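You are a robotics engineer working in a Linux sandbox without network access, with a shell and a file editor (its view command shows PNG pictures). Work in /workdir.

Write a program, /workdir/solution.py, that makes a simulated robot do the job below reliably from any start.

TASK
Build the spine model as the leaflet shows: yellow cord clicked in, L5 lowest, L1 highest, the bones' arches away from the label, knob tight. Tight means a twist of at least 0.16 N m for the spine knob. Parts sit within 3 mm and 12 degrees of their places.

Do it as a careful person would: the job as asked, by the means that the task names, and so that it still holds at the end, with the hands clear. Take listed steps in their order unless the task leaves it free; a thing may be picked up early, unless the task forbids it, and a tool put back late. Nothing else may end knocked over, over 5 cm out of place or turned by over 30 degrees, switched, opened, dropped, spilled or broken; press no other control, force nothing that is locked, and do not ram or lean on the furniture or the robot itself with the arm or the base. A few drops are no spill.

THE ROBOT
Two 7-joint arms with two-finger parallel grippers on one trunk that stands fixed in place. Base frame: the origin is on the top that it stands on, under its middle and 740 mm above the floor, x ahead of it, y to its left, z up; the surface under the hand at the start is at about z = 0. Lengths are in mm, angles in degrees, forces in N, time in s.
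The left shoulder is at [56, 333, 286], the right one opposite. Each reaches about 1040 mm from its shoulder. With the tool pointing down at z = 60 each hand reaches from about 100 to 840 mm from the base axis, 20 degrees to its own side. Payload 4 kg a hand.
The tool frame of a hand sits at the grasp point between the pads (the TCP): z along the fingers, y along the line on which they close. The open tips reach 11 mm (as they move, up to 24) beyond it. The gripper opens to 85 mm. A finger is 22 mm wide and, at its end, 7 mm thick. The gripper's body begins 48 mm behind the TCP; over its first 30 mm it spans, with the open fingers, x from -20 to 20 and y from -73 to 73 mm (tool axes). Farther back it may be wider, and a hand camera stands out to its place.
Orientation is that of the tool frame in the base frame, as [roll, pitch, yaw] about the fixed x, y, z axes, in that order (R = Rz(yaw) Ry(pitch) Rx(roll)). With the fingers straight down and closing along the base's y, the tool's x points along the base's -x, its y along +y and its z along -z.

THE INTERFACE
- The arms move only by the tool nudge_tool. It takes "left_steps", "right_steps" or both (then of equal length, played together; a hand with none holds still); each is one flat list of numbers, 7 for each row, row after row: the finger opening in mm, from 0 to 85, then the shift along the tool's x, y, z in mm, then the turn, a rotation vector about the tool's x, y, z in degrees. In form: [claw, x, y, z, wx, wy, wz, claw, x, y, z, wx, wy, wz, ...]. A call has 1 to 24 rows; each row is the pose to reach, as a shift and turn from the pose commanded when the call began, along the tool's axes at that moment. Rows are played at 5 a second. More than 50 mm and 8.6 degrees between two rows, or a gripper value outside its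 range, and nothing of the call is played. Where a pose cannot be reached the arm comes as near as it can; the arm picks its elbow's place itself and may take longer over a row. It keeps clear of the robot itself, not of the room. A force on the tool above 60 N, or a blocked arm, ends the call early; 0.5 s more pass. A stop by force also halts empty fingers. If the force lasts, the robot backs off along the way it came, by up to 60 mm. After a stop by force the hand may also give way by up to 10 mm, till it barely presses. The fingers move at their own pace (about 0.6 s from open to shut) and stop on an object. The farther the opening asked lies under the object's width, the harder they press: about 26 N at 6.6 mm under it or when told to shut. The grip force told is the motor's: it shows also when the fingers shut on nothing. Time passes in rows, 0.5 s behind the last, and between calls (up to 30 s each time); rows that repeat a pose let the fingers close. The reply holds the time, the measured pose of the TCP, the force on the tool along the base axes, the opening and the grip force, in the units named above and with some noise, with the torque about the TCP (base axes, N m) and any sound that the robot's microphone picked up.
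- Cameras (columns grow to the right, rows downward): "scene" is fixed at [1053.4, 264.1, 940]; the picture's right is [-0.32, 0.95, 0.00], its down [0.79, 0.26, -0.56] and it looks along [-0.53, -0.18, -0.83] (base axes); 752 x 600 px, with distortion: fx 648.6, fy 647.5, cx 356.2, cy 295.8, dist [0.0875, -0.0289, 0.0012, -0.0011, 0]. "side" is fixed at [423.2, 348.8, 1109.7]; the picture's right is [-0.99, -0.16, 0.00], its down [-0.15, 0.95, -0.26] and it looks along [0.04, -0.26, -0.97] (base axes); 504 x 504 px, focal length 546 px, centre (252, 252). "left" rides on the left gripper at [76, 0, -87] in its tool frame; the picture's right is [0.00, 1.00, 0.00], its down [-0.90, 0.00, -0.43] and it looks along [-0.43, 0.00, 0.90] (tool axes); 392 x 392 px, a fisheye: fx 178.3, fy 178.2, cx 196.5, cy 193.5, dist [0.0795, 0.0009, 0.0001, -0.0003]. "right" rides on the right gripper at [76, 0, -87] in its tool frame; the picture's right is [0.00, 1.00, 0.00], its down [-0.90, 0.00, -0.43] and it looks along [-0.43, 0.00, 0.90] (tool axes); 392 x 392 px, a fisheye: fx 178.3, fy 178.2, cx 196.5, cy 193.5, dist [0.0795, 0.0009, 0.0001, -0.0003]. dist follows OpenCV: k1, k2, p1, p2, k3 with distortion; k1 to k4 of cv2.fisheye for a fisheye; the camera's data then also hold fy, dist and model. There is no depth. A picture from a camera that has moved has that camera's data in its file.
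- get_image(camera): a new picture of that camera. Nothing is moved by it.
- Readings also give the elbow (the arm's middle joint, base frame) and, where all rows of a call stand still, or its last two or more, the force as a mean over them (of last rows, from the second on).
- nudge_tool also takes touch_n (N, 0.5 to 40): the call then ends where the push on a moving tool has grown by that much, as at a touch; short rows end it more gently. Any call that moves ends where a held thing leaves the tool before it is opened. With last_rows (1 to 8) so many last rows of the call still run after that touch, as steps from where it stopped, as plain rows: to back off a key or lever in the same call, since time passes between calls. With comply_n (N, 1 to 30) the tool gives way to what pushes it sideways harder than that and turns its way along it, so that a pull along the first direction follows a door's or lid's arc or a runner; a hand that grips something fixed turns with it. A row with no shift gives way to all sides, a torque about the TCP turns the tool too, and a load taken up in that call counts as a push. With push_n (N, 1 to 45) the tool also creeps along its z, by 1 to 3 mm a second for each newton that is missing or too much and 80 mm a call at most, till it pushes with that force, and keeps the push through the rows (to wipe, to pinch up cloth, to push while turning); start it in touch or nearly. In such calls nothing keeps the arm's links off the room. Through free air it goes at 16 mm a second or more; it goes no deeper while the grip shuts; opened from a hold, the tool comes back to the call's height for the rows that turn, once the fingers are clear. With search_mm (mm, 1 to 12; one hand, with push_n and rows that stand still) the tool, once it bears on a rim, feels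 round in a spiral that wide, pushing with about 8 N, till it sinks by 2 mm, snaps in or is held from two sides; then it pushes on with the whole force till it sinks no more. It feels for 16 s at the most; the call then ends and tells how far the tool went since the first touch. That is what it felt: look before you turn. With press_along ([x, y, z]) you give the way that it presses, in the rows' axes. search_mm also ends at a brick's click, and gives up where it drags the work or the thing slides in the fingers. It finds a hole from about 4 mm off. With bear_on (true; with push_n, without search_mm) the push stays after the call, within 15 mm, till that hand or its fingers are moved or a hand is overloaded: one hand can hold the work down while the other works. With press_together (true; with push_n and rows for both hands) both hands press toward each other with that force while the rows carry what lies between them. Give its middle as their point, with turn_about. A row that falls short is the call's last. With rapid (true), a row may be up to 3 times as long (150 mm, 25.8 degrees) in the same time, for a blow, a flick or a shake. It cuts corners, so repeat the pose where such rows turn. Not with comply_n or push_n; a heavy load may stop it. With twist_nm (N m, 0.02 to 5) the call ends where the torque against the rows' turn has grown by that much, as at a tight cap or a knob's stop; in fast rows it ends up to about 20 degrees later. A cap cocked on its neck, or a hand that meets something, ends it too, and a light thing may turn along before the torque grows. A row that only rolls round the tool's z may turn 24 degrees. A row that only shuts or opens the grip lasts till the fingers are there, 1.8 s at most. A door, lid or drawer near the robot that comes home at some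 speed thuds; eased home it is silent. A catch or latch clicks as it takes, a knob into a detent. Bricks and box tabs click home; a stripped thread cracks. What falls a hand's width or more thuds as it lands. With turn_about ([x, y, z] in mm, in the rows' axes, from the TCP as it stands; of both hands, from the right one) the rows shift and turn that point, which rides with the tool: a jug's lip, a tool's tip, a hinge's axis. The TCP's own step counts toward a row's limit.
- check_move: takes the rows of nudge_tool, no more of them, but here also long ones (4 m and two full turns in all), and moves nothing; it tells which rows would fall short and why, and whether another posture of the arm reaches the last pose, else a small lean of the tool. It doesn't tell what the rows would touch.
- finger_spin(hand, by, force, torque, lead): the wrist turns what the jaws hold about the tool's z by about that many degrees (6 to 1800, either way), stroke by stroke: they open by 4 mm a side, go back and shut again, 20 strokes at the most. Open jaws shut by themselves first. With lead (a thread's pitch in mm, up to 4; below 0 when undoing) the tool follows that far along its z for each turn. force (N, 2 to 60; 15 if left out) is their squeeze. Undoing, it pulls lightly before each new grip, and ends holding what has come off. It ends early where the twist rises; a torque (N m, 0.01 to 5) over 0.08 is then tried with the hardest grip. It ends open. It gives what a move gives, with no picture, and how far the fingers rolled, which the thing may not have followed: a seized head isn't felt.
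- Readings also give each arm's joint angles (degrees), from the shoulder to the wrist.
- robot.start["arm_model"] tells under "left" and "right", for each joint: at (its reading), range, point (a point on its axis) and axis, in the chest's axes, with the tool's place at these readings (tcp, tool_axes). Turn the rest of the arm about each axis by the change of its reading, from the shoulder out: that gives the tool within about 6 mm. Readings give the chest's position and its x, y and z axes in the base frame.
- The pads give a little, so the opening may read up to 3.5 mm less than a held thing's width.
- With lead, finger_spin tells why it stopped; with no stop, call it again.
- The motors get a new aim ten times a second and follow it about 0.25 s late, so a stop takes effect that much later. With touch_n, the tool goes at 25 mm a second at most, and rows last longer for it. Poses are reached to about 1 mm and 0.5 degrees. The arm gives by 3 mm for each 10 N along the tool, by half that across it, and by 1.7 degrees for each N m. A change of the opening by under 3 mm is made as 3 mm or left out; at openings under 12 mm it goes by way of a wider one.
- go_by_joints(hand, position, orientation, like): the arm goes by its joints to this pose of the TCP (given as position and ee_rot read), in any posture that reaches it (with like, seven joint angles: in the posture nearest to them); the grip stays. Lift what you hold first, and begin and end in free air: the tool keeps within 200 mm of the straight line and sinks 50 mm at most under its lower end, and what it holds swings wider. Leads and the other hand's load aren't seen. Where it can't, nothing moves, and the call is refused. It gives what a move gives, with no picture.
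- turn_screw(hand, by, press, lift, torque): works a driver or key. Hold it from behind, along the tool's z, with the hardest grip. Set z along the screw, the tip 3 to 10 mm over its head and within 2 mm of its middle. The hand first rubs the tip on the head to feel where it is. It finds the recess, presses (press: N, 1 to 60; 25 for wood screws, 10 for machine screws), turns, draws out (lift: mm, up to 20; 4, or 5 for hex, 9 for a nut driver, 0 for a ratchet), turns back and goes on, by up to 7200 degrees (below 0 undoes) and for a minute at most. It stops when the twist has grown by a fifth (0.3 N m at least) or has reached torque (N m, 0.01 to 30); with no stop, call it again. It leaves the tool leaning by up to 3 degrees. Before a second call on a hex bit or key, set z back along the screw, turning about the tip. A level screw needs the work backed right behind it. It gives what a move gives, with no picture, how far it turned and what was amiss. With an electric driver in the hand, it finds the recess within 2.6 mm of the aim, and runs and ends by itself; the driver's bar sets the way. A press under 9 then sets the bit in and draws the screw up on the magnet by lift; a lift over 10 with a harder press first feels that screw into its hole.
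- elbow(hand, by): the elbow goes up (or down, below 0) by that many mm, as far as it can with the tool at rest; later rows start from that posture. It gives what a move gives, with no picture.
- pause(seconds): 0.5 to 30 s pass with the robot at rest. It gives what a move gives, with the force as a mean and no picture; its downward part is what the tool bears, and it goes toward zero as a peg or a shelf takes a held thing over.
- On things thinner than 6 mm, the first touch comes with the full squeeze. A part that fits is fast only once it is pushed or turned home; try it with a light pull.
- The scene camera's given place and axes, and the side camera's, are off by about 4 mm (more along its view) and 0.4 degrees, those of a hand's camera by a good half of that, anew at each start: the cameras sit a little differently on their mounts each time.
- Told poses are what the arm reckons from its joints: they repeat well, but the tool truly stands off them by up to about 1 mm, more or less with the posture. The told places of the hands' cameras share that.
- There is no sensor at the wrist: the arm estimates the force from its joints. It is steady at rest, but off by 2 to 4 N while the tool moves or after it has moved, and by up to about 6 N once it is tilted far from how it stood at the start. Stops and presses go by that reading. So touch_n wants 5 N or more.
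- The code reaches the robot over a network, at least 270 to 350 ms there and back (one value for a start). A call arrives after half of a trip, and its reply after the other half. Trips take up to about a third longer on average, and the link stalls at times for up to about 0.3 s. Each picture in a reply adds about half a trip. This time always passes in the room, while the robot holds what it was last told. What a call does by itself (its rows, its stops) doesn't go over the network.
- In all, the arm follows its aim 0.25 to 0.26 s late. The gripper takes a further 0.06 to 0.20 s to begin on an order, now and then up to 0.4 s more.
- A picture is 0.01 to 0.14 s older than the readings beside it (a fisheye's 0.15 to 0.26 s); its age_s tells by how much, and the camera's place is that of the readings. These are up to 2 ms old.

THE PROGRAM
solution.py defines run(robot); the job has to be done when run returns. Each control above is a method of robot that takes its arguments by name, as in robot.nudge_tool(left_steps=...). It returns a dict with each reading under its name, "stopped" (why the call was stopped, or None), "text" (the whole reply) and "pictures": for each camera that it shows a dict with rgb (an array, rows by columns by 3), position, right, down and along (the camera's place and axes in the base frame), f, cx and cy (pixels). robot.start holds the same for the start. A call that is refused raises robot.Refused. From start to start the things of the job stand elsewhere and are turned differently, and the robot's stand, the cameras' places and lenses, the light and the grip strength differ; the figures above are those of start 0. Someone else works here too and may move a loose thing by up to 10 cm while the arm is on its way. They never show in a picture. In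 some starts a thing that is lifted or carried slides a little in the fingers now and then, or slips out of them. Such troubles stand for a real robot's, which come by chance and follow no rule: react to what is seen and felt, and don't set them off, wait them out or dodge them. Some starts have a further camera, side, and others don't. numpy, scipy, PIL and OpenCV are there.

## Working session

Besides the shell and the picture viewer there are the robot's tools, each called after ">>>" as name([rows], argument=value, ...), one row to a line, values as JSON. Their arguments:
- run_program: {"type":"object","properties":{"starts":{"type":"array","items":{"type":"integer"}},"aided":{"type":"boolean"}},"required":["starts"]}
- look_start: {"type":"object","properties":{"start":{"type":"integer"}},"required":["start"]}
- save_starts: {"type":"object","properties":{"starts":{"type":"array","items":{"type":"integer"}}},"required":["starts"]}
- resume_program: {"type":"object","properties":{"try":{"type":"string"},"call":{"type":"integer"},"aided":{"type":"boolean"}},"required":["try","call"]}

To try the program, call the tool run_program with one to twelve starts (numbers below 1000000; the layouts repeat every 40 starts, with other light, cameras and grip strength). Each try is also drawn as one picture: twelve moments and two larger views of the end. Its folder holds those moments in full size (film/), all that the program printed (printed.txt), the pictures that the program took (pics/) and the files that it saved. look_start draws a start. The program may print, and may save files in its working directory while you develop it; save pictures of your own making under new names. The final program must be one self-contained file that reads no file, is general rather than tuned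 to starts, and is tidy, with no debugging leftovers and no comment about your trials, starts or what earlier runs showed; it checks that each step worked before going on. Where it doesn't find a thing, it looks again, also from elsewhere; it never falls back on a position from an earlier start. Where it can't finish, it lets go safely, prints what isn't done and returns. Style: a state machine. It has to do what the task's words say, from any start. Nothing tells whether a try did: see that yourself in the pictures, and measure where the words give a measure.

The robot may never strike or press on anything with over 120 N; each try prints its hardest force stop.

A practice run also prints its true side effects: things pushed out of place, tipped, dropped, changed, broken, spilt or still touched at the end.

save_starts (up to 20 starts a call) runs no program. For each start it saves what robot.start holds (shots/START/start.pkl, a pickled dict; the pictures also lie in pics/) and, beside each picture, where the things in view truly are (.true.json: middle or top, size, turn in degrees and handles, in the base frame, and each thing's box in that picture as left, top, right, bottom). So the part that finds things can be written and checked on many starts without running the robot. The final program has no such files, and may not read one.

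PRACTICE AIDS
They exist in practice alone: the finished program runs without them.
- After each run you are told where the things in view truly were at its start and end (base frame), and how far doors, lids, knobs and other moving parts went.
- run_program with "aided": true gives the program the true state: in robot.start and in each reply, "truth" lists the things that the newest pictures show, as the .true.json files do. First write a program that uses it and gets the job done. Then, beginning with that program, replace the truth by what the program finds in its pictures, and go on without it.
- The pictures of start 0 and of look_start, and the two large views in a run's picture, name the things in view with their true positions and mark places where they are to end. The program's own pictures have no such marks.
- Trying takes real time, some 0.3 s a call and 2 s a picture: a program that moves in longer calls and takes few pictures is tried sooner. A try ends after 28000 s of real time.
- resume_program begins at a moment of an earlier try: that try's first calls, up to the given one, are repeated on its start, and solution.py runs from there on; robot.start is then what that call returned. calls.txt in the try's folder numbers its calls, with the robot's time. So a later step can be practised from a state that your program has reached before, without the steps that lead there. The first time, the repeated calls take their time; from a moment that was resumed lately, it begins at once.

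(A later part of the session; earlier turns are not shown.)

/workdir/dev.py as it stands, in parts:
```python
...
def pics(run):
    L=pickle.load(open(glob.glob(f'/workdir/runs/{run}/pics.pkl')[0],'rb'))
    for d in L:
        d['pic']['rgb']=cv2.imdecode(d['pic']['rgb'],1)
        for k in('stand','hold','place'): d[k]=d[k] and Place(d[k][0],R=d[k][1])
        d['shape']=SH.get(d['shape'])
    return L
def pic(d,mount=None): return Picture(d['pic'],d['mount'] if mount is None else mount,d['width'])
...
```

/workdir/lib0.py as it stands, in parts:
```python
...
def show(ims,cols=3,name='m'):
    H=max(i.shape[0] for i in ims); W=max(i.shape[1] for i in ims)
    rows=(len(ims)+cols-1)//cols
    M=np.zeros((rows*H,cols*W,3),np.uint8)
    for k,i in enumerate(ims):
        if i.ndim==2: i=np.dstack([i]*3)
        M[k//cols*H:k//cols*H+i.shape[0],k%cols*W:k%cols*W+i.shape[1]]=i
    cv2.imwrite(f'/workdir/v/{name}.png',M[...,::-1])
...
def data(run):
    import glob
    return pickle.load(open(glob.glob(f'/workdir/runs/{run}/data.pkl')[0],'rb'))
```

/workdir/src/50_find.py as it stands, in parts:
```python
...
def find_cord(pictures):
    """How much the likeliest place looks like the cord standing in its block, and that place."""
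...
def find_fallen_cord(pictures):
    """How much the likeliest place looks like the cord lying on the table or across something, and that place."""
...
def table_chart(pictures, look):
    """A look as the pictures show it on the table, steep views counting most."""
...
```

```bash
cd /workdir; grep -nE "\] ?\* ?\(|\) \* \(|\) \* [a-z_.]+\b" src/*.py | grep -vE "np\.|heading|UP" | cut -c1-190; cat dev.py; cat src/45_measures.py; cat /tmp/r2.py
```

```text
src/20_picture.py:33:        clipped_blue = ramp(smooth[..., 2], 225, 245) * ramp(smooth[..., 2] - smooth[..., 0], 8, 24)
src/20_picture.py:35:            "wood": ramp(cool, 0.3, 0.15) * ramp(cool, -0.3, -0.18),
src/20_picture.py:36:            "pale": ramp(cool, 0.12, 0.28) * bright,
src/20_picture.py:38:            "dark": ramp(cool, 0.12, 0.26) * ramp(light, 0.22, 0.02),
src/20_picture.py:39:            "cream": ramp(cool, 0.45, 0.35) * ramp(light, -0.05, 0.2),
src/30_fit.py:88:        return ((self.picture.project(place(self.local)) - self.edge) * self.across).sum(1) + swell
src/40_shapes.py:41:    flat = [eye + (points - eye) * eye[2] / (eye[2] - points[:, 2:]) for points, _ in (upper, lower)]
src/40_shapes.py:42:    outer = ((flat[0] - flat[1]) * upper[1]).sum(1, keepdims=True) > 0
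src/40_shapes.py:44:    return points, normals, ((eye - points) * normals).sum(1) < 0.08 * eye[2]
src/40_shapes.py:191:            out = way - (way @ view) * view
src/50_find.py:17:    return (inside / sum(probe[1] for probe in shape.probes) * beside) ** 1.5
src/50_find.py:65:        chart = picture.sample(picture.looks[shape.probes[0][0]], points) * picture.sees(points)
src/50_find.py:117:            total += (picture.sample(picture.looks["yellow"], shaft) * picture.sees(shaft)).mean(-1)
src/50_find.py:151:    return float(score(x)) * (abs(x[4] - 90) < 40), place(x)
src/50_find.py:191:    for seed in [known] * (known is not None) + seeds:
src/50_find.py:248:    image = picture.looks[look] * (1 - picture.looks["blue"] * (shape in VERTEBRAE))
src/50_find.py:285:        things += [Thing(CORD, place)] * (score >= 0.55)
src/60_plan.py:284:                  for skew in (0, -16, 16) + (-40, 40, -65, 65) * plan.thing.fallen]
src/60_plan.py:330:            sets += [(min(room, 30) + 25 * (thing.shape is DISC), poses)] * (room > 8)
import glob,pickle,sys
import lib0
from lib0 import show,data,ortho
for f in sorted(glob.glob('/workdir/src/*.py')):
    exec(compile(open(f).read(),f,'exec'))
X,Y=np.eye(3)[:2]
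def cpic(run,d):
    return Picture(d['pic'],pickle.load(open(glob.glob(f'/workdir/runs/{run}/mount_{d["arm"]}.pkl')[0],'rb')))
def cortho(P,pl,z,x0,x1,y0,y1,res,grid=10):
    a=np.arange(x0,x1,res); b=np.arange(y1,y0,-res)
    L=np.stack(np.broadcast_arrays(a[None,:],b[:,None],z),-1)
    uv=P.project(pl(L)).astype(np.float32)
    im=cv2.remap(np.ascontiguousarray(P.data['rgb']),uv[...,0],uv[...,1],cv2.INTER_CUBIC)
    if grid:
        for g in np.arange(np.ceil(x0/grid)*grid,x1,grid):
            for h in np.arange(np.ceil(y0/grid)*grid,y1,grid):
                cv2.circle(im,(int(round((g-x0)/res)),int(round((y1-h)/res))),1 if (g or h) else 3,(255,0,0),-1)
    return im
LEVEL={(88,86):5,(84,86):4,(90,85):3,(82,85):2,(74,84):1}
def level(t): return LEVEL[tuple(int(v) for v in t['size'][:2])]
def tplace(t):
    n=t['name']; pl=Place(at(t['centre'],0),t['yaw'])
    if n=='vertebra': return Place(pl([0,-(t['size'][1]-31-level(t))/2,0]),t['yaw'])
    if n=='sacrum': return Place(pl([0,-11,0]),t['yaw'])
    return pl
def shots():
    from stats import truth
    import os
    for s in sorted(int(x) for x in os.listdir('/workdir/shots')):
        st=pickle.load(open(f'/workdir/shots/{s}/start.pkl','rb'))
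        yield s,[Picture(st['pictures'][c],np.zeros(6)) for c in('left','right')],truth(s)
KIND={'spinal disc':DISC,'sacrum':SACRUM,'spine knob':KNOB,'yellow nerve cord':CORD}
def tshape(t): return VERTEBRAE[5-level(t)] if t['name']=='vertebra' else KIND.get(t['name'])
def tlayout(T):
    L=Layout()
    for t in T:
        sh=tshape(t)
        if sh is CORD: L.block=Place(at(t["centre"],0)); L.loose.append(Thing(CORD,Place(at(t["centre"],6))))
        elif sh: L.loose.append(Thing(sh,tplace(t)))
        elif t['name']=='spine stand': L.stand=tplace(t)
        elif t['name']=='leaflet': L.leaflet=Place(tplace(t)([0,-96.5,0]),t['yaw'])
    if L.leaflet is None: L.leaflet=Place([680,-185,0],180)
    L.bare=(np.abs(TABLE[...,1])<310)&(TABLE[...,0]<1000)
    return L
SH={s.name:s for s in [DISC,SACRUM,KNOB,CORD,STAND]+VERTEBRAE}
def note(*a): pass
def pics(run):
    L=pickle.load(open(glob.glob(f'/workdir/runs/{run}/pics.pkl')[0],'rb'))
    for d in L:
        d['pic']['rgb']=cv2.imdecode(d['pic']['rgb'],1)
        for k in('stand','hold','place'): d[k]=d[k] and Place(d[k][0],R=d[k][1])
        d['shape']=SH.get(d['shape'])
    return L
def pic(d,mount=None): return Picture(d['pic'],d['mount'] if mount is None else mount,d['width'])
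def draw(P,fits=(),pts=(),k=3,crop=None):
    im=cv2.resize(np.ascontiguousarray(P.data['rgb']),None,fx=k,fy=k,interpolation=cv2.INTER_CUBIC)
    q=lambda uv:tuple(int(round(v)) for v in (np.array(uv)+0.5)*k-0.5)
    for f in fits:
        for uv,e,w in zip(P.project(f.place(f.local)),f.edge,f.weight):
            cv2.circle(im,q(uv),1,(255,0,0) if w>0.3 else (0,0,255),-1)
    for p in pts:
        for uv in P.project(np.atleast_2d(p)): cv2.circle(im,q(uv),1,(0,255,0),-1)
    if crop: im=im[crop[1]*k:crop[3]*k,crop[0]*k:crop[2]*k]
    return im
STEPS = [SACRUM, CORD] + [part for vertebra in VERTEBRAE for part in (DISC, vertebra)] + [DISC, KNOB]
LEAFLET = np.array([(x, share * depth, share * 265) for x in np.linspace(-210, 210, 22) for share in np.linspace(0, 1, 16)
                    for depth in ((134, 193) if abs(x) > 205 else (134,))]
                   + [(x, y, z) for x in (-210, 210) for y in range(20, 194, 20) for z in range(0, min(2 * y, 265), 20)])

HOVER = 45.0
LIFT = 45.0
OVER_STUD = STAND.stud_top + 13
SOCKET_TOP = STAND.height + SACRUM.height
CORD_SEAT = 44.0
CORD_IN_BLOCK = 6.0
TABLE_SIDE = 365.0
RAISED_SLACK = 6.0
KNOB_START = 236.2


class Thing:
    def __init__(self, shape, place):
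        self.shape, self.place = shape, place

    @property
    def fallen(self):
        return self.place.lean > 45

    @property
    def raised(self):
        return self.shape is not CORD and self.place.p[2] > 1

    def centre(self):
        return self.place(self.shape.middle)

    def solid(self, margin):
        return padded(self.place(self.shape.solid), margin)
from dev import *
import time
from stats import truth
class Rb: pass
for s in (54,58,61,62,63,57):
    L=pics(f'024_start{s}'); D=pickle.load(open(f'runs/024_start{s}/drops.pkl','rb'))
    for d in D:
        if d['shape']!='cord': continue
        t=[t for tr in d['truth'] for t in tr or [] if t['name']=='yellow nerve cord'][-1]
        P=[pic(L[i]) for i in d['pics']]
        t0=time.time(); sc,pl=find_fallen_cord(P)
        print(s,'standing %.2f'%find_cord(P)[0],'%.2f'%sc,pl([0,0,89.5]).round(1),round(pl.yaw),round(pl.lean),'truth',t['centre'],t['yaw'],t['tilt'],round(time.time()-t0,1), [round(measure(p,Thing(CORD,pl)).share,2) for p in P])
        rb=Rb(); rb.start=pickle.load(open(f'shots/{s-40}/start.pkl','rb')); arms=[Arm(rb,'left'),Arm(rb,'right')]
        Lo=tlayout(truth(s-40)); Lo.loose=[t for t in Lo.loose if t.shape not in(CORD,SACRUM)]; Lo.built=[SACRUM]; th=Thing(CORD,pl); Lo.loose.append(th)
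        arms[0].pose=arms[0].wound(SURVEY_POSES[-1]); arms[1].pose=arms[1].parking
        for p in options(Lo,arms,[th]):
            w=p.way_in(Lo); wo=w and next(p.ways_out(Lo,arms,p.grasp.moved(LIFT*UP)),None)
            print('   ',p.arm.name,p.grip.point,p.grip.reverse,p.grasp.p.round(),round(p.grasp.yaw),round(p.grasp.tilt),bool(w),bool(wo), 'low corner',min((p.grasp.p+p.grasp.R@[x,0,finger_reach(8)])[2] for x in(-11,11)).round(1))
            if wo: break
```

```bash
cd /workdir; cat src/10_motion.py; cat src/40_shapes.py
```

```text
"""Builds the spine model: finds the parts with the hand cameras and threads them on in the leaflet's order."""
from contextlib import suppress
from enum import Enum, auto
from itertools import islice, product

import cv2
import numpy as np
from scipy import ndimage
from scipy.optimize import least_squares, linear_sum_assignment, minimize
from scipy.spatial import cKDTree, distance
from scipy.spatial.transform import Rotation

UP = np.array([0.0, 0.0, 1.0])
FINGERS_DOWN = np.diag([-1.0, 1.0, -1.0])
TRAVEL_Z = 305.0
HIGH_Z = 380.0


def turn(axis, degrees):
    return Rotation.from_euler(axis, degrees, degrees=True).as_matrix()


def heading(degrees):
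    return np.array([np.cos(np.radians(degrees)), np.sin(np.radians(degrees)), 0.0])


def bearing(vector):
    return float(np.degrees(np.arctan2(vector[1], vector[0])))


def wrap(degrees, period=360.0):
    return (degrees + period / 2) % period - period / 2


def at(point, z):
    return np.array([point[0], point[1], z], float)


def apart(a, b):
    return float(np.hypot(a[0] - b[0], a[1] - b[1]))


class Setback(Exception):
    """A step did not work; the state machine decides how to go on."""


class Pose:
    """A tool pose. The camera looks along yaw; a positive tilt swings the fingers that way."""

    def __init__(self, p, yaw, tilt=0.0):
        self.p, self.yaw, self.tilt = np.array(p, float), float(yaw), float(tilt)
        self.R = turn("z", yaw) @ turn("y", -tilt) @ FINGERS_DOWN

    def moved(self, shift):
        return Pose(self.p + shift, self.yaw, self.tilt)

    def level(self, z):
        return Pose(at(self.p, z), self.yaw, self.tilt)

    def back(self, distance):
        return self.moved(-distance * self.R[:, 2])


def pose_like(p, R, yaw):
    """The pose nearest to the axes R, with its yaw on the turn nearest to the given one."""
    yaw += wrap(bearing(R[:, 1]) - 90 - yaw)
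    return Pose(p, yaw, np.degrees(np.arctan2(R[:, 2] @ heading(yaw), -R[2, 2])))


def line(a, b, step=45.0):
    n = int(np.ceil(max(np.linalg.norm(b.p - a.p) / step, np.hypot(b.yaw - a.yaw, b.tilt - a.tilt) / 8.2, 1)))
    return [Pose(a.p + t * (b.p - a.p), a.yaw + t * (b.yaw - a.yaw), a.tilt + t * (b.tilt - a.tilt))
            for t in np.arange(1, n + 1) / n]


class Arm:
    """One arm. Keeps track of the commanded pose and plays paths as rows."""

    def __init__(self, robot, name):
        self.robot, self.name = robot, name
        self.sign = 1 if name == "left" else -1
        model = robot.start["arm_model"][name]
        joints = np.array(model["point"]) + robot.start["chest position"]
        self.shoulder = at(joints[0], joints[1][2])
        self.upper_arm, self.forearm = np.linalg.norm(joints[[3, 5]] - joints[[1, 3]], axis=1)
        self.span = self.upper_arm + self.forearm - 8
        self.hand_length = np.linalg.norm(np.array(model["tcp"]) - model["point"][5])
        self.parking = Pose(at(self.shoulder, HIGH_Z) + 470 * heading(self.sign * 62), self.sign * 212)
        self.reply = robot.start
        self.opening = 85.0
        self.mount = np.zeros(6)
        self.parked = self.calibrated = False
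        self.adopt()

    def read(self, name):
        return np.array(self.reply[f"{self.name}_{name}"], float)

    def measured(self):
        return self.read("position"), turn("xyz", self.read("ee_rot"))

    def adopt(self):
        """Takes the measured pose as the commanded one."""
        p, self.R = self.measured()
        roll = 165 - self.read("joint angles")[6]
        self.pose = pose_like(p, self.R, bearing(p - self.shoulder) + self.sign * roll)

    def roll(self, pose):
        """How far the wrist is wound: 0 with the camera toward the shoulder, usable from about 10 to 330."""
        return self.sign * (pose.yaw - bearing(pose.p - self.shoulder))

    def wound(self, pose):
        """The same pose with its yaw on the turn that the wrist can take."""
        roll = self.roll(pose)
        return Pose(pose.p, pose.yaw + self.sign * (wrap(roll - 170) + 170 - roll), pose.tilt)

    def wrist(self, pose):
        return pose.back(self.hand_length).p

    def stretch(self, pose):
        return float(np.linalg.norm(self.wrist(pose) - self.shoulder))

    def reaches(self, pose):
        return (self.stretch(pose) < self.span - 3 and apart(self.wrist(pose), self.shoulder) > 225
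                and abs(wrap(self.roll(pose) - 170)) < 168)

    def links(self, pose):
        """Points along the upper arm and the forearm, with the elbow somewhat short of its highest."""
        length, wrist = self.stretch(pose), self.wrist(pose)
        way = (wrist - self.shoulder) / length
        along = (length ** 2 + self.upper_arm ** 2 - self.forearm ** 2) / (2 * length)
        rise = (UP - way[2] * way) / np.linalg.norm(UP - way[2] * way)
        elbow = self.shoulder + along * way + 0.7 * np.sqrt(max(self.upper_arm ** 2 - along ** 2, 0)) * rise
        return np.r_[np.linspace(self.shoulder, elbow, 14)[3:], np.linspace(elbow, wrist, 12)]

    def above(self, pose, z=TRAVEL_Z):
        """The pose raised to z, drawn toward the shoulder as far as the reach demands."""
        pose = pose.level(z)
        inward = -heading(bearing(pose.p - self.shoulder))
        for _ in range(80):
            if self.stretch(pose) < self.span - 12:
                break
            pose = pose.moved(5 * inward)
        return pose

    def arc(self, a, b, bow=0.0):
        """A swing about the shoulder, bowed to one side by so many millimetres."""
        ends = np.array([[apart(q.p, self.shoulder), bearing(q.p - self.shoulder), q.p[2], q.yaw, q.tilt]
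                         for q in (a, b)])
        change = ends[1] - ends[0]
        length = np.linalg.norm([change[0], np.radians(change[1]) * ends[:, 0].max(), change[2]])
        n = int(np.ceil(max((length + np.pi * abs(bow)) / 45, np.hypot(change[3], change[4]) / 8.2, 1)))
        shares, aside = np.arange(1, n + 1) / n, bow * heading(bearing(b.p - a.p) + 90)
        return [Pose(at(self.shoulder, z) + r * heading(az) + np.sin(np.pi * share) * aside, yaw, tilt)
                for share, (r, az, z, yaw, tilt) in zip(shares, ends[0] + shares[:, None] * change)]

    def route(self, a, b):
        """Up to travel height, across, and down to b."""
        top_a = self.above(a, max(a.p[2], TRAVEL_Z))
        top_b = self.above(b, max(b.p[2], TRAVEL_Z))
        path = line(a, top_a) if np.linalg.norm(top_a.p - a.p) > 3 else []
        path += self.arc(top_a, top_b)
        return path + (line(top_b, b) if np.linalg.norm(top_b.p - b.p) > 0.1 else [])

    def rows(self, path):
        """The path as 24 rows at most. Their rotation vectors run on past half a turn."""
        rows, spin = [], np.zeros(3)
        for q in path:
            short = Rotation.from_matrix(self.R.T @ q.R).as_rotvec(degrees=True)
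            same = short * (1 + np.array([[0], [-360], [360]]) / (np.linalg.norm(short) + 1e-9))
            spin = same[np.argmin(np.linalg.norm(same - spin, axis=1))]
            rows.append([self.opening, *(self.R.T @ (q.p - self.pose.p)), *spin])
        kept = np.linspace(0, len(rows) - 1, 25)[1:].round().astype(int) if len(rows) > 24 else slice(None)
        return {f"{self.name}_steps": np.array(rows)[kept].ravel().tolist()}

    def can(self, path):
        """Asks the robot whether the arm can follow the path from where it is."""
        try:
            verdict = self.robot.check_move(**self.rows(path))["text"]
        except self.robot.Refused as refusal:
            verdict = f"would fall short: {refusal}"
        if "fall short" in verdict: note('  cannot', len(path), verdict[:260])  # DEV
        return "fall short" not in verdict

    def follow(self, path, opening=None, rest=1, **options):
        """Plays a path. Returns False where it ended early."""
        if opening is not None:
            self.opening = float(opening)
        path = list(path) + [path[-1]] * rest
        self.parked = False
        for first in range(0, len(path), 24):
            part = path[first:first + 24]
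            self.reply = self.robot.nudge_tool(**self.rows(part), **options)
            if self.reply["stopped"] or "out of reach" in self.reply["text"]:
                if not options: note('  short', self.name, part[-1].p, self.roll(part[-1]), part[-1].tilt, self.measured()[0], self.read('joint angles'), self.read('elbow'), self.reply['text'].split('chest axes')[-1][40:])  # DEV
                self.adopt()
                return False
            self.pose, self.R = part[-1], part[-1].R
        return True

    def mend_drift(self, tolerance):
        """At rest in free air, the measured position shows where the commanded one really is."""
        drift = self.read("position") - self.pose.p
        if np.linalg.norm(drift) > tolerance:
            note('  drift', self.name, drift)  # DEV
            self.pose = self.pose.moved(drift)

    def unfold(self, pose):
        """Goes to a high pose by the joints, into the elbow-up posture that all paths reckon with."""
        pose = self.wound(pose)
        like = [-self.sign * bearing(pose.p - self.shoulder), 20, 0, 80, 0, 80, 180 - self.roll(pose)]
        self.reply = self.robot.go_by_joints(
            hand=self.name, position=pose.p.tolist(), like=like,
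            orientation=Rotation.from_matrix(pose.R).as_euler("xyz", degrees=True).tolist())
        self.adopt()

    def raise_elbow(self):
        """Long rolls of the wrist swing the elbow aside; this brings it up again."""
        way, elbow = self.wrist(self.pose) - self.shoulder, self.read("elbow") - self.shoulder
        side = np.cross(UP, way)
        if abs(elbow @ side) > 0.7 * (elbow @ np.cross(way, side)) / np.linalg.norm(way):
            with suppress(self.robot.Refused):
                self.reply = self.robot.elbow(hand=self.name, by=300)

    def spin(self, degrees, **options):
        self.reply = self.robot.finger_spin(hand=self.name, by=degrees, **options)
        self.opening = min(self.width(), 85.0)
        self.adopt()
        return self.reply

    def go(self, pose, step=45.0, **options):
        return self.follow(line(self.pose, pose, step), **options)

    def move(self, path, **options):
        if not self.follow(path, **options):
            raise Setback(f"the {self.name} arm did not get where it was sent")

    def travel(self, pose, **options):
        self.move(self.route(self.pose, pose), **options)
        self.mend_drift(2.5)
        self.raise_elbow()

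    def rise(self):
        """Goes up to travel height, straight up at first."""
        if self.pose.p[2] < TRAVEL_Z - 1:
            clear = self.pose.level(min(self.pose.p[2] + 90, TRAVEL_Z))
            clear = clear if self.reaches(clear) else self.pose
            self.move(line(self.pose, clear, 30) + line(clear, self.above(clear)))

    def park(self):
        """Swings the arm out to its own side, clear of the table."""
        if not self.parked:
            self.travel(self.parking)
            self.parked = True

    def grip(self, opening):
        self.follow([self.pose], opening=opening)
        return self.width()

    def width(self):
        return float(self.read("gripper_width"))

    def look(self):
        """A picture from the hand's camera."""
        picture = self.robot.get_image(camera=self.name)["pictures"][self.name]
        return Picture(picture, self.mount, self.width())


def oval(width, depth, z=0.0, y=0.0, power=2.4, count=16):
    """Points and outward normals of a level, rounded oval."""
    t = (np.arange(count) + 0.5) * 2 * np.pi / count
    half = np.array([width, depth]) / 2
    xy = half * d / (np.abs(d) ** power).sum(1, keepdims=True) ** (1 / power)
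    normal = np.sign(xy) * np.abs(xy / half) ** (power - 1) / half
    normal /= np.linalg.norm(normal, axis=1, keepdims=True)
    return np.c_[xy + [0, y], np.full(count, z)], np.c_[normal, np.zeros(count)]


def ring(*args, **options):
    return oval(*args, **options)[0]


def circle(diameter, z=0.0, count=16):
    return ring(diameter, diameter, z, power=2, count=count)


def oblong(width, depth, z, y=0.0, count=7):
    """Points and outward normals on the sides of a level rectangle."""
    rows = []
    for side in (-1, 1):
        rows += [(t * width, y + side * depth / 2, z, 0, side, 0) for t in np.linspace(-0.35, 0.35, count)]
        rows += [(side * width / 2, y + t * depth, z, side, 0, 0) for t in np.linspace(-0.25, 0.25, 5)]
    return np.array(rows, float)[:, :3], np.array(rows, float)[:, 3:]


def mirrored(*points):
    return np.array([(side * x, y, z) for x, y, z in points for side in (-1, 1)], float)


def column(low, high):
    return np.arange(low, high + 1, 7.0)[:, None] * UP


def silhouette(eye, upper, lower):
    """The outermost points of two level ovals as seen from the eye, and which of them face away from it."""
    flat = [eye + (points - eye) * eye[2] / (eye[2] - points[:, 2:]) for points, _ in (upper, lower)]
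    outer = ((flat[0] - flat[1]) * upper[1]).sum(1, keepdims=True) > 0
    points, normals = np.where(outer, upper[0], lower[0]), np.where(outer, upper[1], lower[1])
    return points, normals, ((eye - points) * normals).sum(1) < 0.08 * eye[2]


class Shape:
    """A kind of thing. Its origin is under its hole and its local +y is its back.

    probes: (look, weight, points) by which it is known; around: points of the table beside it;
    solid: points that the hand has to keep clear of; period: the turn after which it looks the same."""

    period = 360.0
    middle = np.zeros(3)

    def image(self, picture):
        return picture.rgb[..., 2]

    def shown(self, picture, points, normals):
        return picture.sees(points)

    def off_pads(self, picture, points):
        """Which points of a held outline lie clear of the pads, whose shade shifts the edge."""
        return np.abs((points - picture.data["position"]) @ picture.data["right"]) < 0.41 * picture.opening

    def hole(self):
        points, normals = oblong(10.6, 7.6, self.height)
        return points, -normals

    def outline(self, eye, held):
        points, normals = (np.concatenate(side) for side in zip(*self.edges(eye, held)))
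        return points, normals, np.cross(UP, normals)


class Disc(Shape):
    name, height, radius, period = "disc", 9.0, 25.0, 180.0
    probes = [("blue", 1.0, ring(35, 21, 9))]
    around = ring(60, 44)
    solid = np.r_[ring(49, 33, 9, count=24), ring(25, 16, 9, count=8)]

    def edges(self, eye, held):
        points, normals, far = silhouette(eye, *(oval(48.8, 32.7, z, power=2.45, count=48) for z in (9, 0)))
        return [(points[far | held], normals[far | held]), self.hole()]


class Vertebra(Shape):
    height, radius = 24.0, 48.0
    middle = np.array([0.0, 25.0, 0.0])
    around = np.r_[np.roll(ring(68, 48), -7, axis=0)[:10],
                   mirrored((35, 15, 0), (33, 44, 0), (22, 56, 0), (14, 66, 0))]
    arch = np.r_[mirrored((13, 22, 20), (13, 30, 20), (7, 40, 20), (22, 27, 20), (18, 38, 26)),
                 [[0, 46, 18], [0, 52, 18]]]
    probes = [("pale", 1.0, ring(34, 22, 24, count=12)), ("pale", 1.2, arch),
              ("dull", 0.3, np.array([[0.0, 27.0, 20.0]]))]

    def __init__(self, level, span, tip_colour):
        self.name, self.tip_colour = f"L{level}", np.array(tip_colour)
        self.width, self.depth = 41.1 + 2.9 * level, 31.0 + level
        self.tips = np.r_[mirrored((span - 5, 30, 20)), [[0, 63, 14]]]
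        self.solid = np.r_[ring(self.width, self.depth, 24, count=24), ring(25, 16, 24, count=8), self.arch + 3 * UP,
                           mirrored((span, 31, 22), (span - 7, 30, 22), (28, 28, 22), (4, 60, 20)), [[0, 68, 18]]]

    def edges(self, eye, held):
        points, normals, far = silhouette(eye, *(oval(self.width, self.depth, z, power=2.35, count=48)
                                                 for z in (24, 0)))
        front, canal = points[:, 1] < 0.25 * self.depth, np.abs(points[:, 0]) < 7
        free = (front & (far | held)) | (canal & far)
        return [(points[free], normals[free]), self.hole()]


class Sacrum(Shape):
    name, height, radius = "sacrum", 36.0, 45.0
    middle = np.array([0.0, 11.0, 0.0])
    socket = np.array([0.0, 28.0, 36.0])
    probes = [("pale", 1.0, np.r_[ring(72, 46, 36, 11, count=20), mirrored((18, 11, 36))]),
              ("pale", 0.2, np.array([[0.0, -8.0, 36.0], [0.0, 19.0, 36.0]])),
              ("dull", 0.2, np.array([[0.0, 0.0, 36.0], [0.0, 29.0, 36.0]]))]
    around = ring(104, 72, 0, 11)
    solid = np.r_[ring(89, 56, 33, 11, count=32), ring(45, 28, 36, 11, count=10)]

    def edges(self, eye, held):
        points, normals, far = silhouette(eye, oval(80, 55.4, 36, 11.2, 2.5, 48), oval(89, 55.4, 30.5, 11.2, 2.5, 48))
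        rim, outward = oval(12, 12, power=2, count=20)
        return [(points[far], normals[far]), self.hole(), (rim + self.socket, -outward)]


class Knob(Shape):
    name, height, radius, period = "knob", 15.0, 15.0, 0.0
    probes = [("dark", 1.0, circle(20, 15, 12)), ("brass", 0.3, circle(7, 15, 6))]
    around = circle(42)
    solid = circle(30, 15)

    def image(self, picture):
        return picture.rgb[..., 0] + 0.5 * (picture.rgb[..., 1] - picture.rgb[..., 2])

    def edges(self, eye, held):
        points, normals, far = silhouette(eye, *(oval(29, 29, z, power=2, count=24) for z in (15, 0)))
        bore, outward = oval(6.3, 6.3, 15, power=2, count=10)
        return [oval(10.8, 10.8, 15, power=2, count=20), (bore, -outward), (points[far | held], -normals[far | held])]


class Stand(Shape):
    name, height, radius = "stand", 20.0, 62.0
    stud_top, shoulder = 242.0, 218.0
    probes = [("dark", 1.0, np.r_[circle(104, 20)[:10], circle(56, 20, 8)]),
              ("cream", 0.5, mirrored((6, -43, 20), (14, -43, 20), (23, -43, 20)))]
    around = circle(142, 0, 24)
    solid = np.r_[circle(124, 20, 48), circle(95, 20, 24)]

    def image(self, picture):
        return 2 * (picture.rgb[..., 2] - picture.rgb[..., 0])

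    def shown(self, picture, points, normals):
        inside = picture.sample(picture.looks["dark"], points - 9 * normals)
        outside = picture.sample(picture.looks["wood"], points + 9 * normals)
        return picture.sees(points) & (inside > 0.4) & (outside > 0.4)

    def edges(self, eye, held):
        return [silhouette(eye, *(oval(124, 124, z, power=2, count=72) for z in (20, 0)))[:2]]


class Label(Shape):
    face = np.array([(x, y, 20.0) for x in range(-24, 25, 8) for y in (-46, -40)])
    around = np.r_[mirrored((5, -54, 20), (14, -53, 20), (33, -42, 20), (8, -32, 20), (22, -32, 20))]

    def image(self, picture):
        return picture.rgb[..., 0]

    def edges(self, eye, held):
        return [oblong(56, 12, 20, -43, count=15)]


class Cord(Shape):
    name, height, radius, period = "cord", 179.0, 28.0, 0.0
    probes = [("yellow", 1.0, column(40, 170))]
    solid = column(0, 179)
    block = np.r_[circle(56, 31, 24), circle(30, 31, 8)]

    def image(self, picture):
        return 2 * (picture.rgb[..., 1] - picture.rgb[..., 2])

    def off_pads(self, picture, points):
        return points[:, 2] < points[:, 2].min() + 135

    def outline(self, eye, held):
        side = heading(bearing(eye) + 90)
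        rows = [(z * UP + 4.5 * s * side, s * side, UP) for z in np.linspace(12 if held else 36, 150, 14)
                for s in (-1, 1)]
        for z, way in [(174.5, UP)] + [(4.5, -UP)] * held:
            view = (z * UP - eye) / np.linalg.norm(z * UP - eye)
            out = way - (way @ view) * view
            for angle in np.radians(np.linspace(-40, 40, 5)):
                normal = np.cos(angle) * out / np.linalg.norm(out) + np.sin(angle) * side
                rows.append((z * UP + 4.5 * normal, normal, np.cross(view, normal)))
        return tuple(np.array(rows).transpose(1, 0, 2))


DISC, SACRUM, KNOB, STAND, LABEL, CORD = Disc(), Sacrum(), Knob(), Stand(), Label(), Cord()
VERTEBRAE = [Vertebra(5, 44, (0.02, 0.45)), Vertebra(4, 42, (-0.22, 0.42)), Vertebra(3, 45, (-0.33, -0.06)),
             Vertebra(2, 41, (0.04, -0.14)), Vertebra(1, 37, (0.25, 0.11))]
```

```bash
cd /workdir; cat > /tmp/a.py <<'E'
from dev import *
L=pics('025_start64')
P=[pic(d) for d in L[19:32]]
print(find_cord(P), find_fallen_cord(P))
ch=ndimage.gaussian_filter(table_chart(P,'yellow'),2); print(ch.max(), (ch>0.08).sum())
ims=[cv2.resize(np.ascontiguousarray(p.data['rgb']),None,fx=1.2,fy=1.2) for p in P[:4]]
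L2=pics('025_start68'); P2=[pic(d) for d in L2[32:45]]
print(find_cord(P2))
ims+=[cv2.resize(np.ascontiguousarray(p.data['rgb']),None,fx=1.2,fy=1.2) for p in P2[:4]]
L3=pics('025_start69')
ims+=[cv2.resize(np.ascontiguousarray(L3[i]['pic']['rgb']),None,fx=1.2,fy=1.2) for i in (47,48,56,66)]
show(ims,4)
E
python - < /tmp/a.py
```

```text
(0.3179193610575662, <dev.Place object at 0x7f7e2440e120>) (np.float64(0.0), <dev.Place object at 0x7f7e2440e200>)
0.5522712996778741 356
(0.45654661005193536, <dev.Place object at 0x7f7e215651d0>)
```

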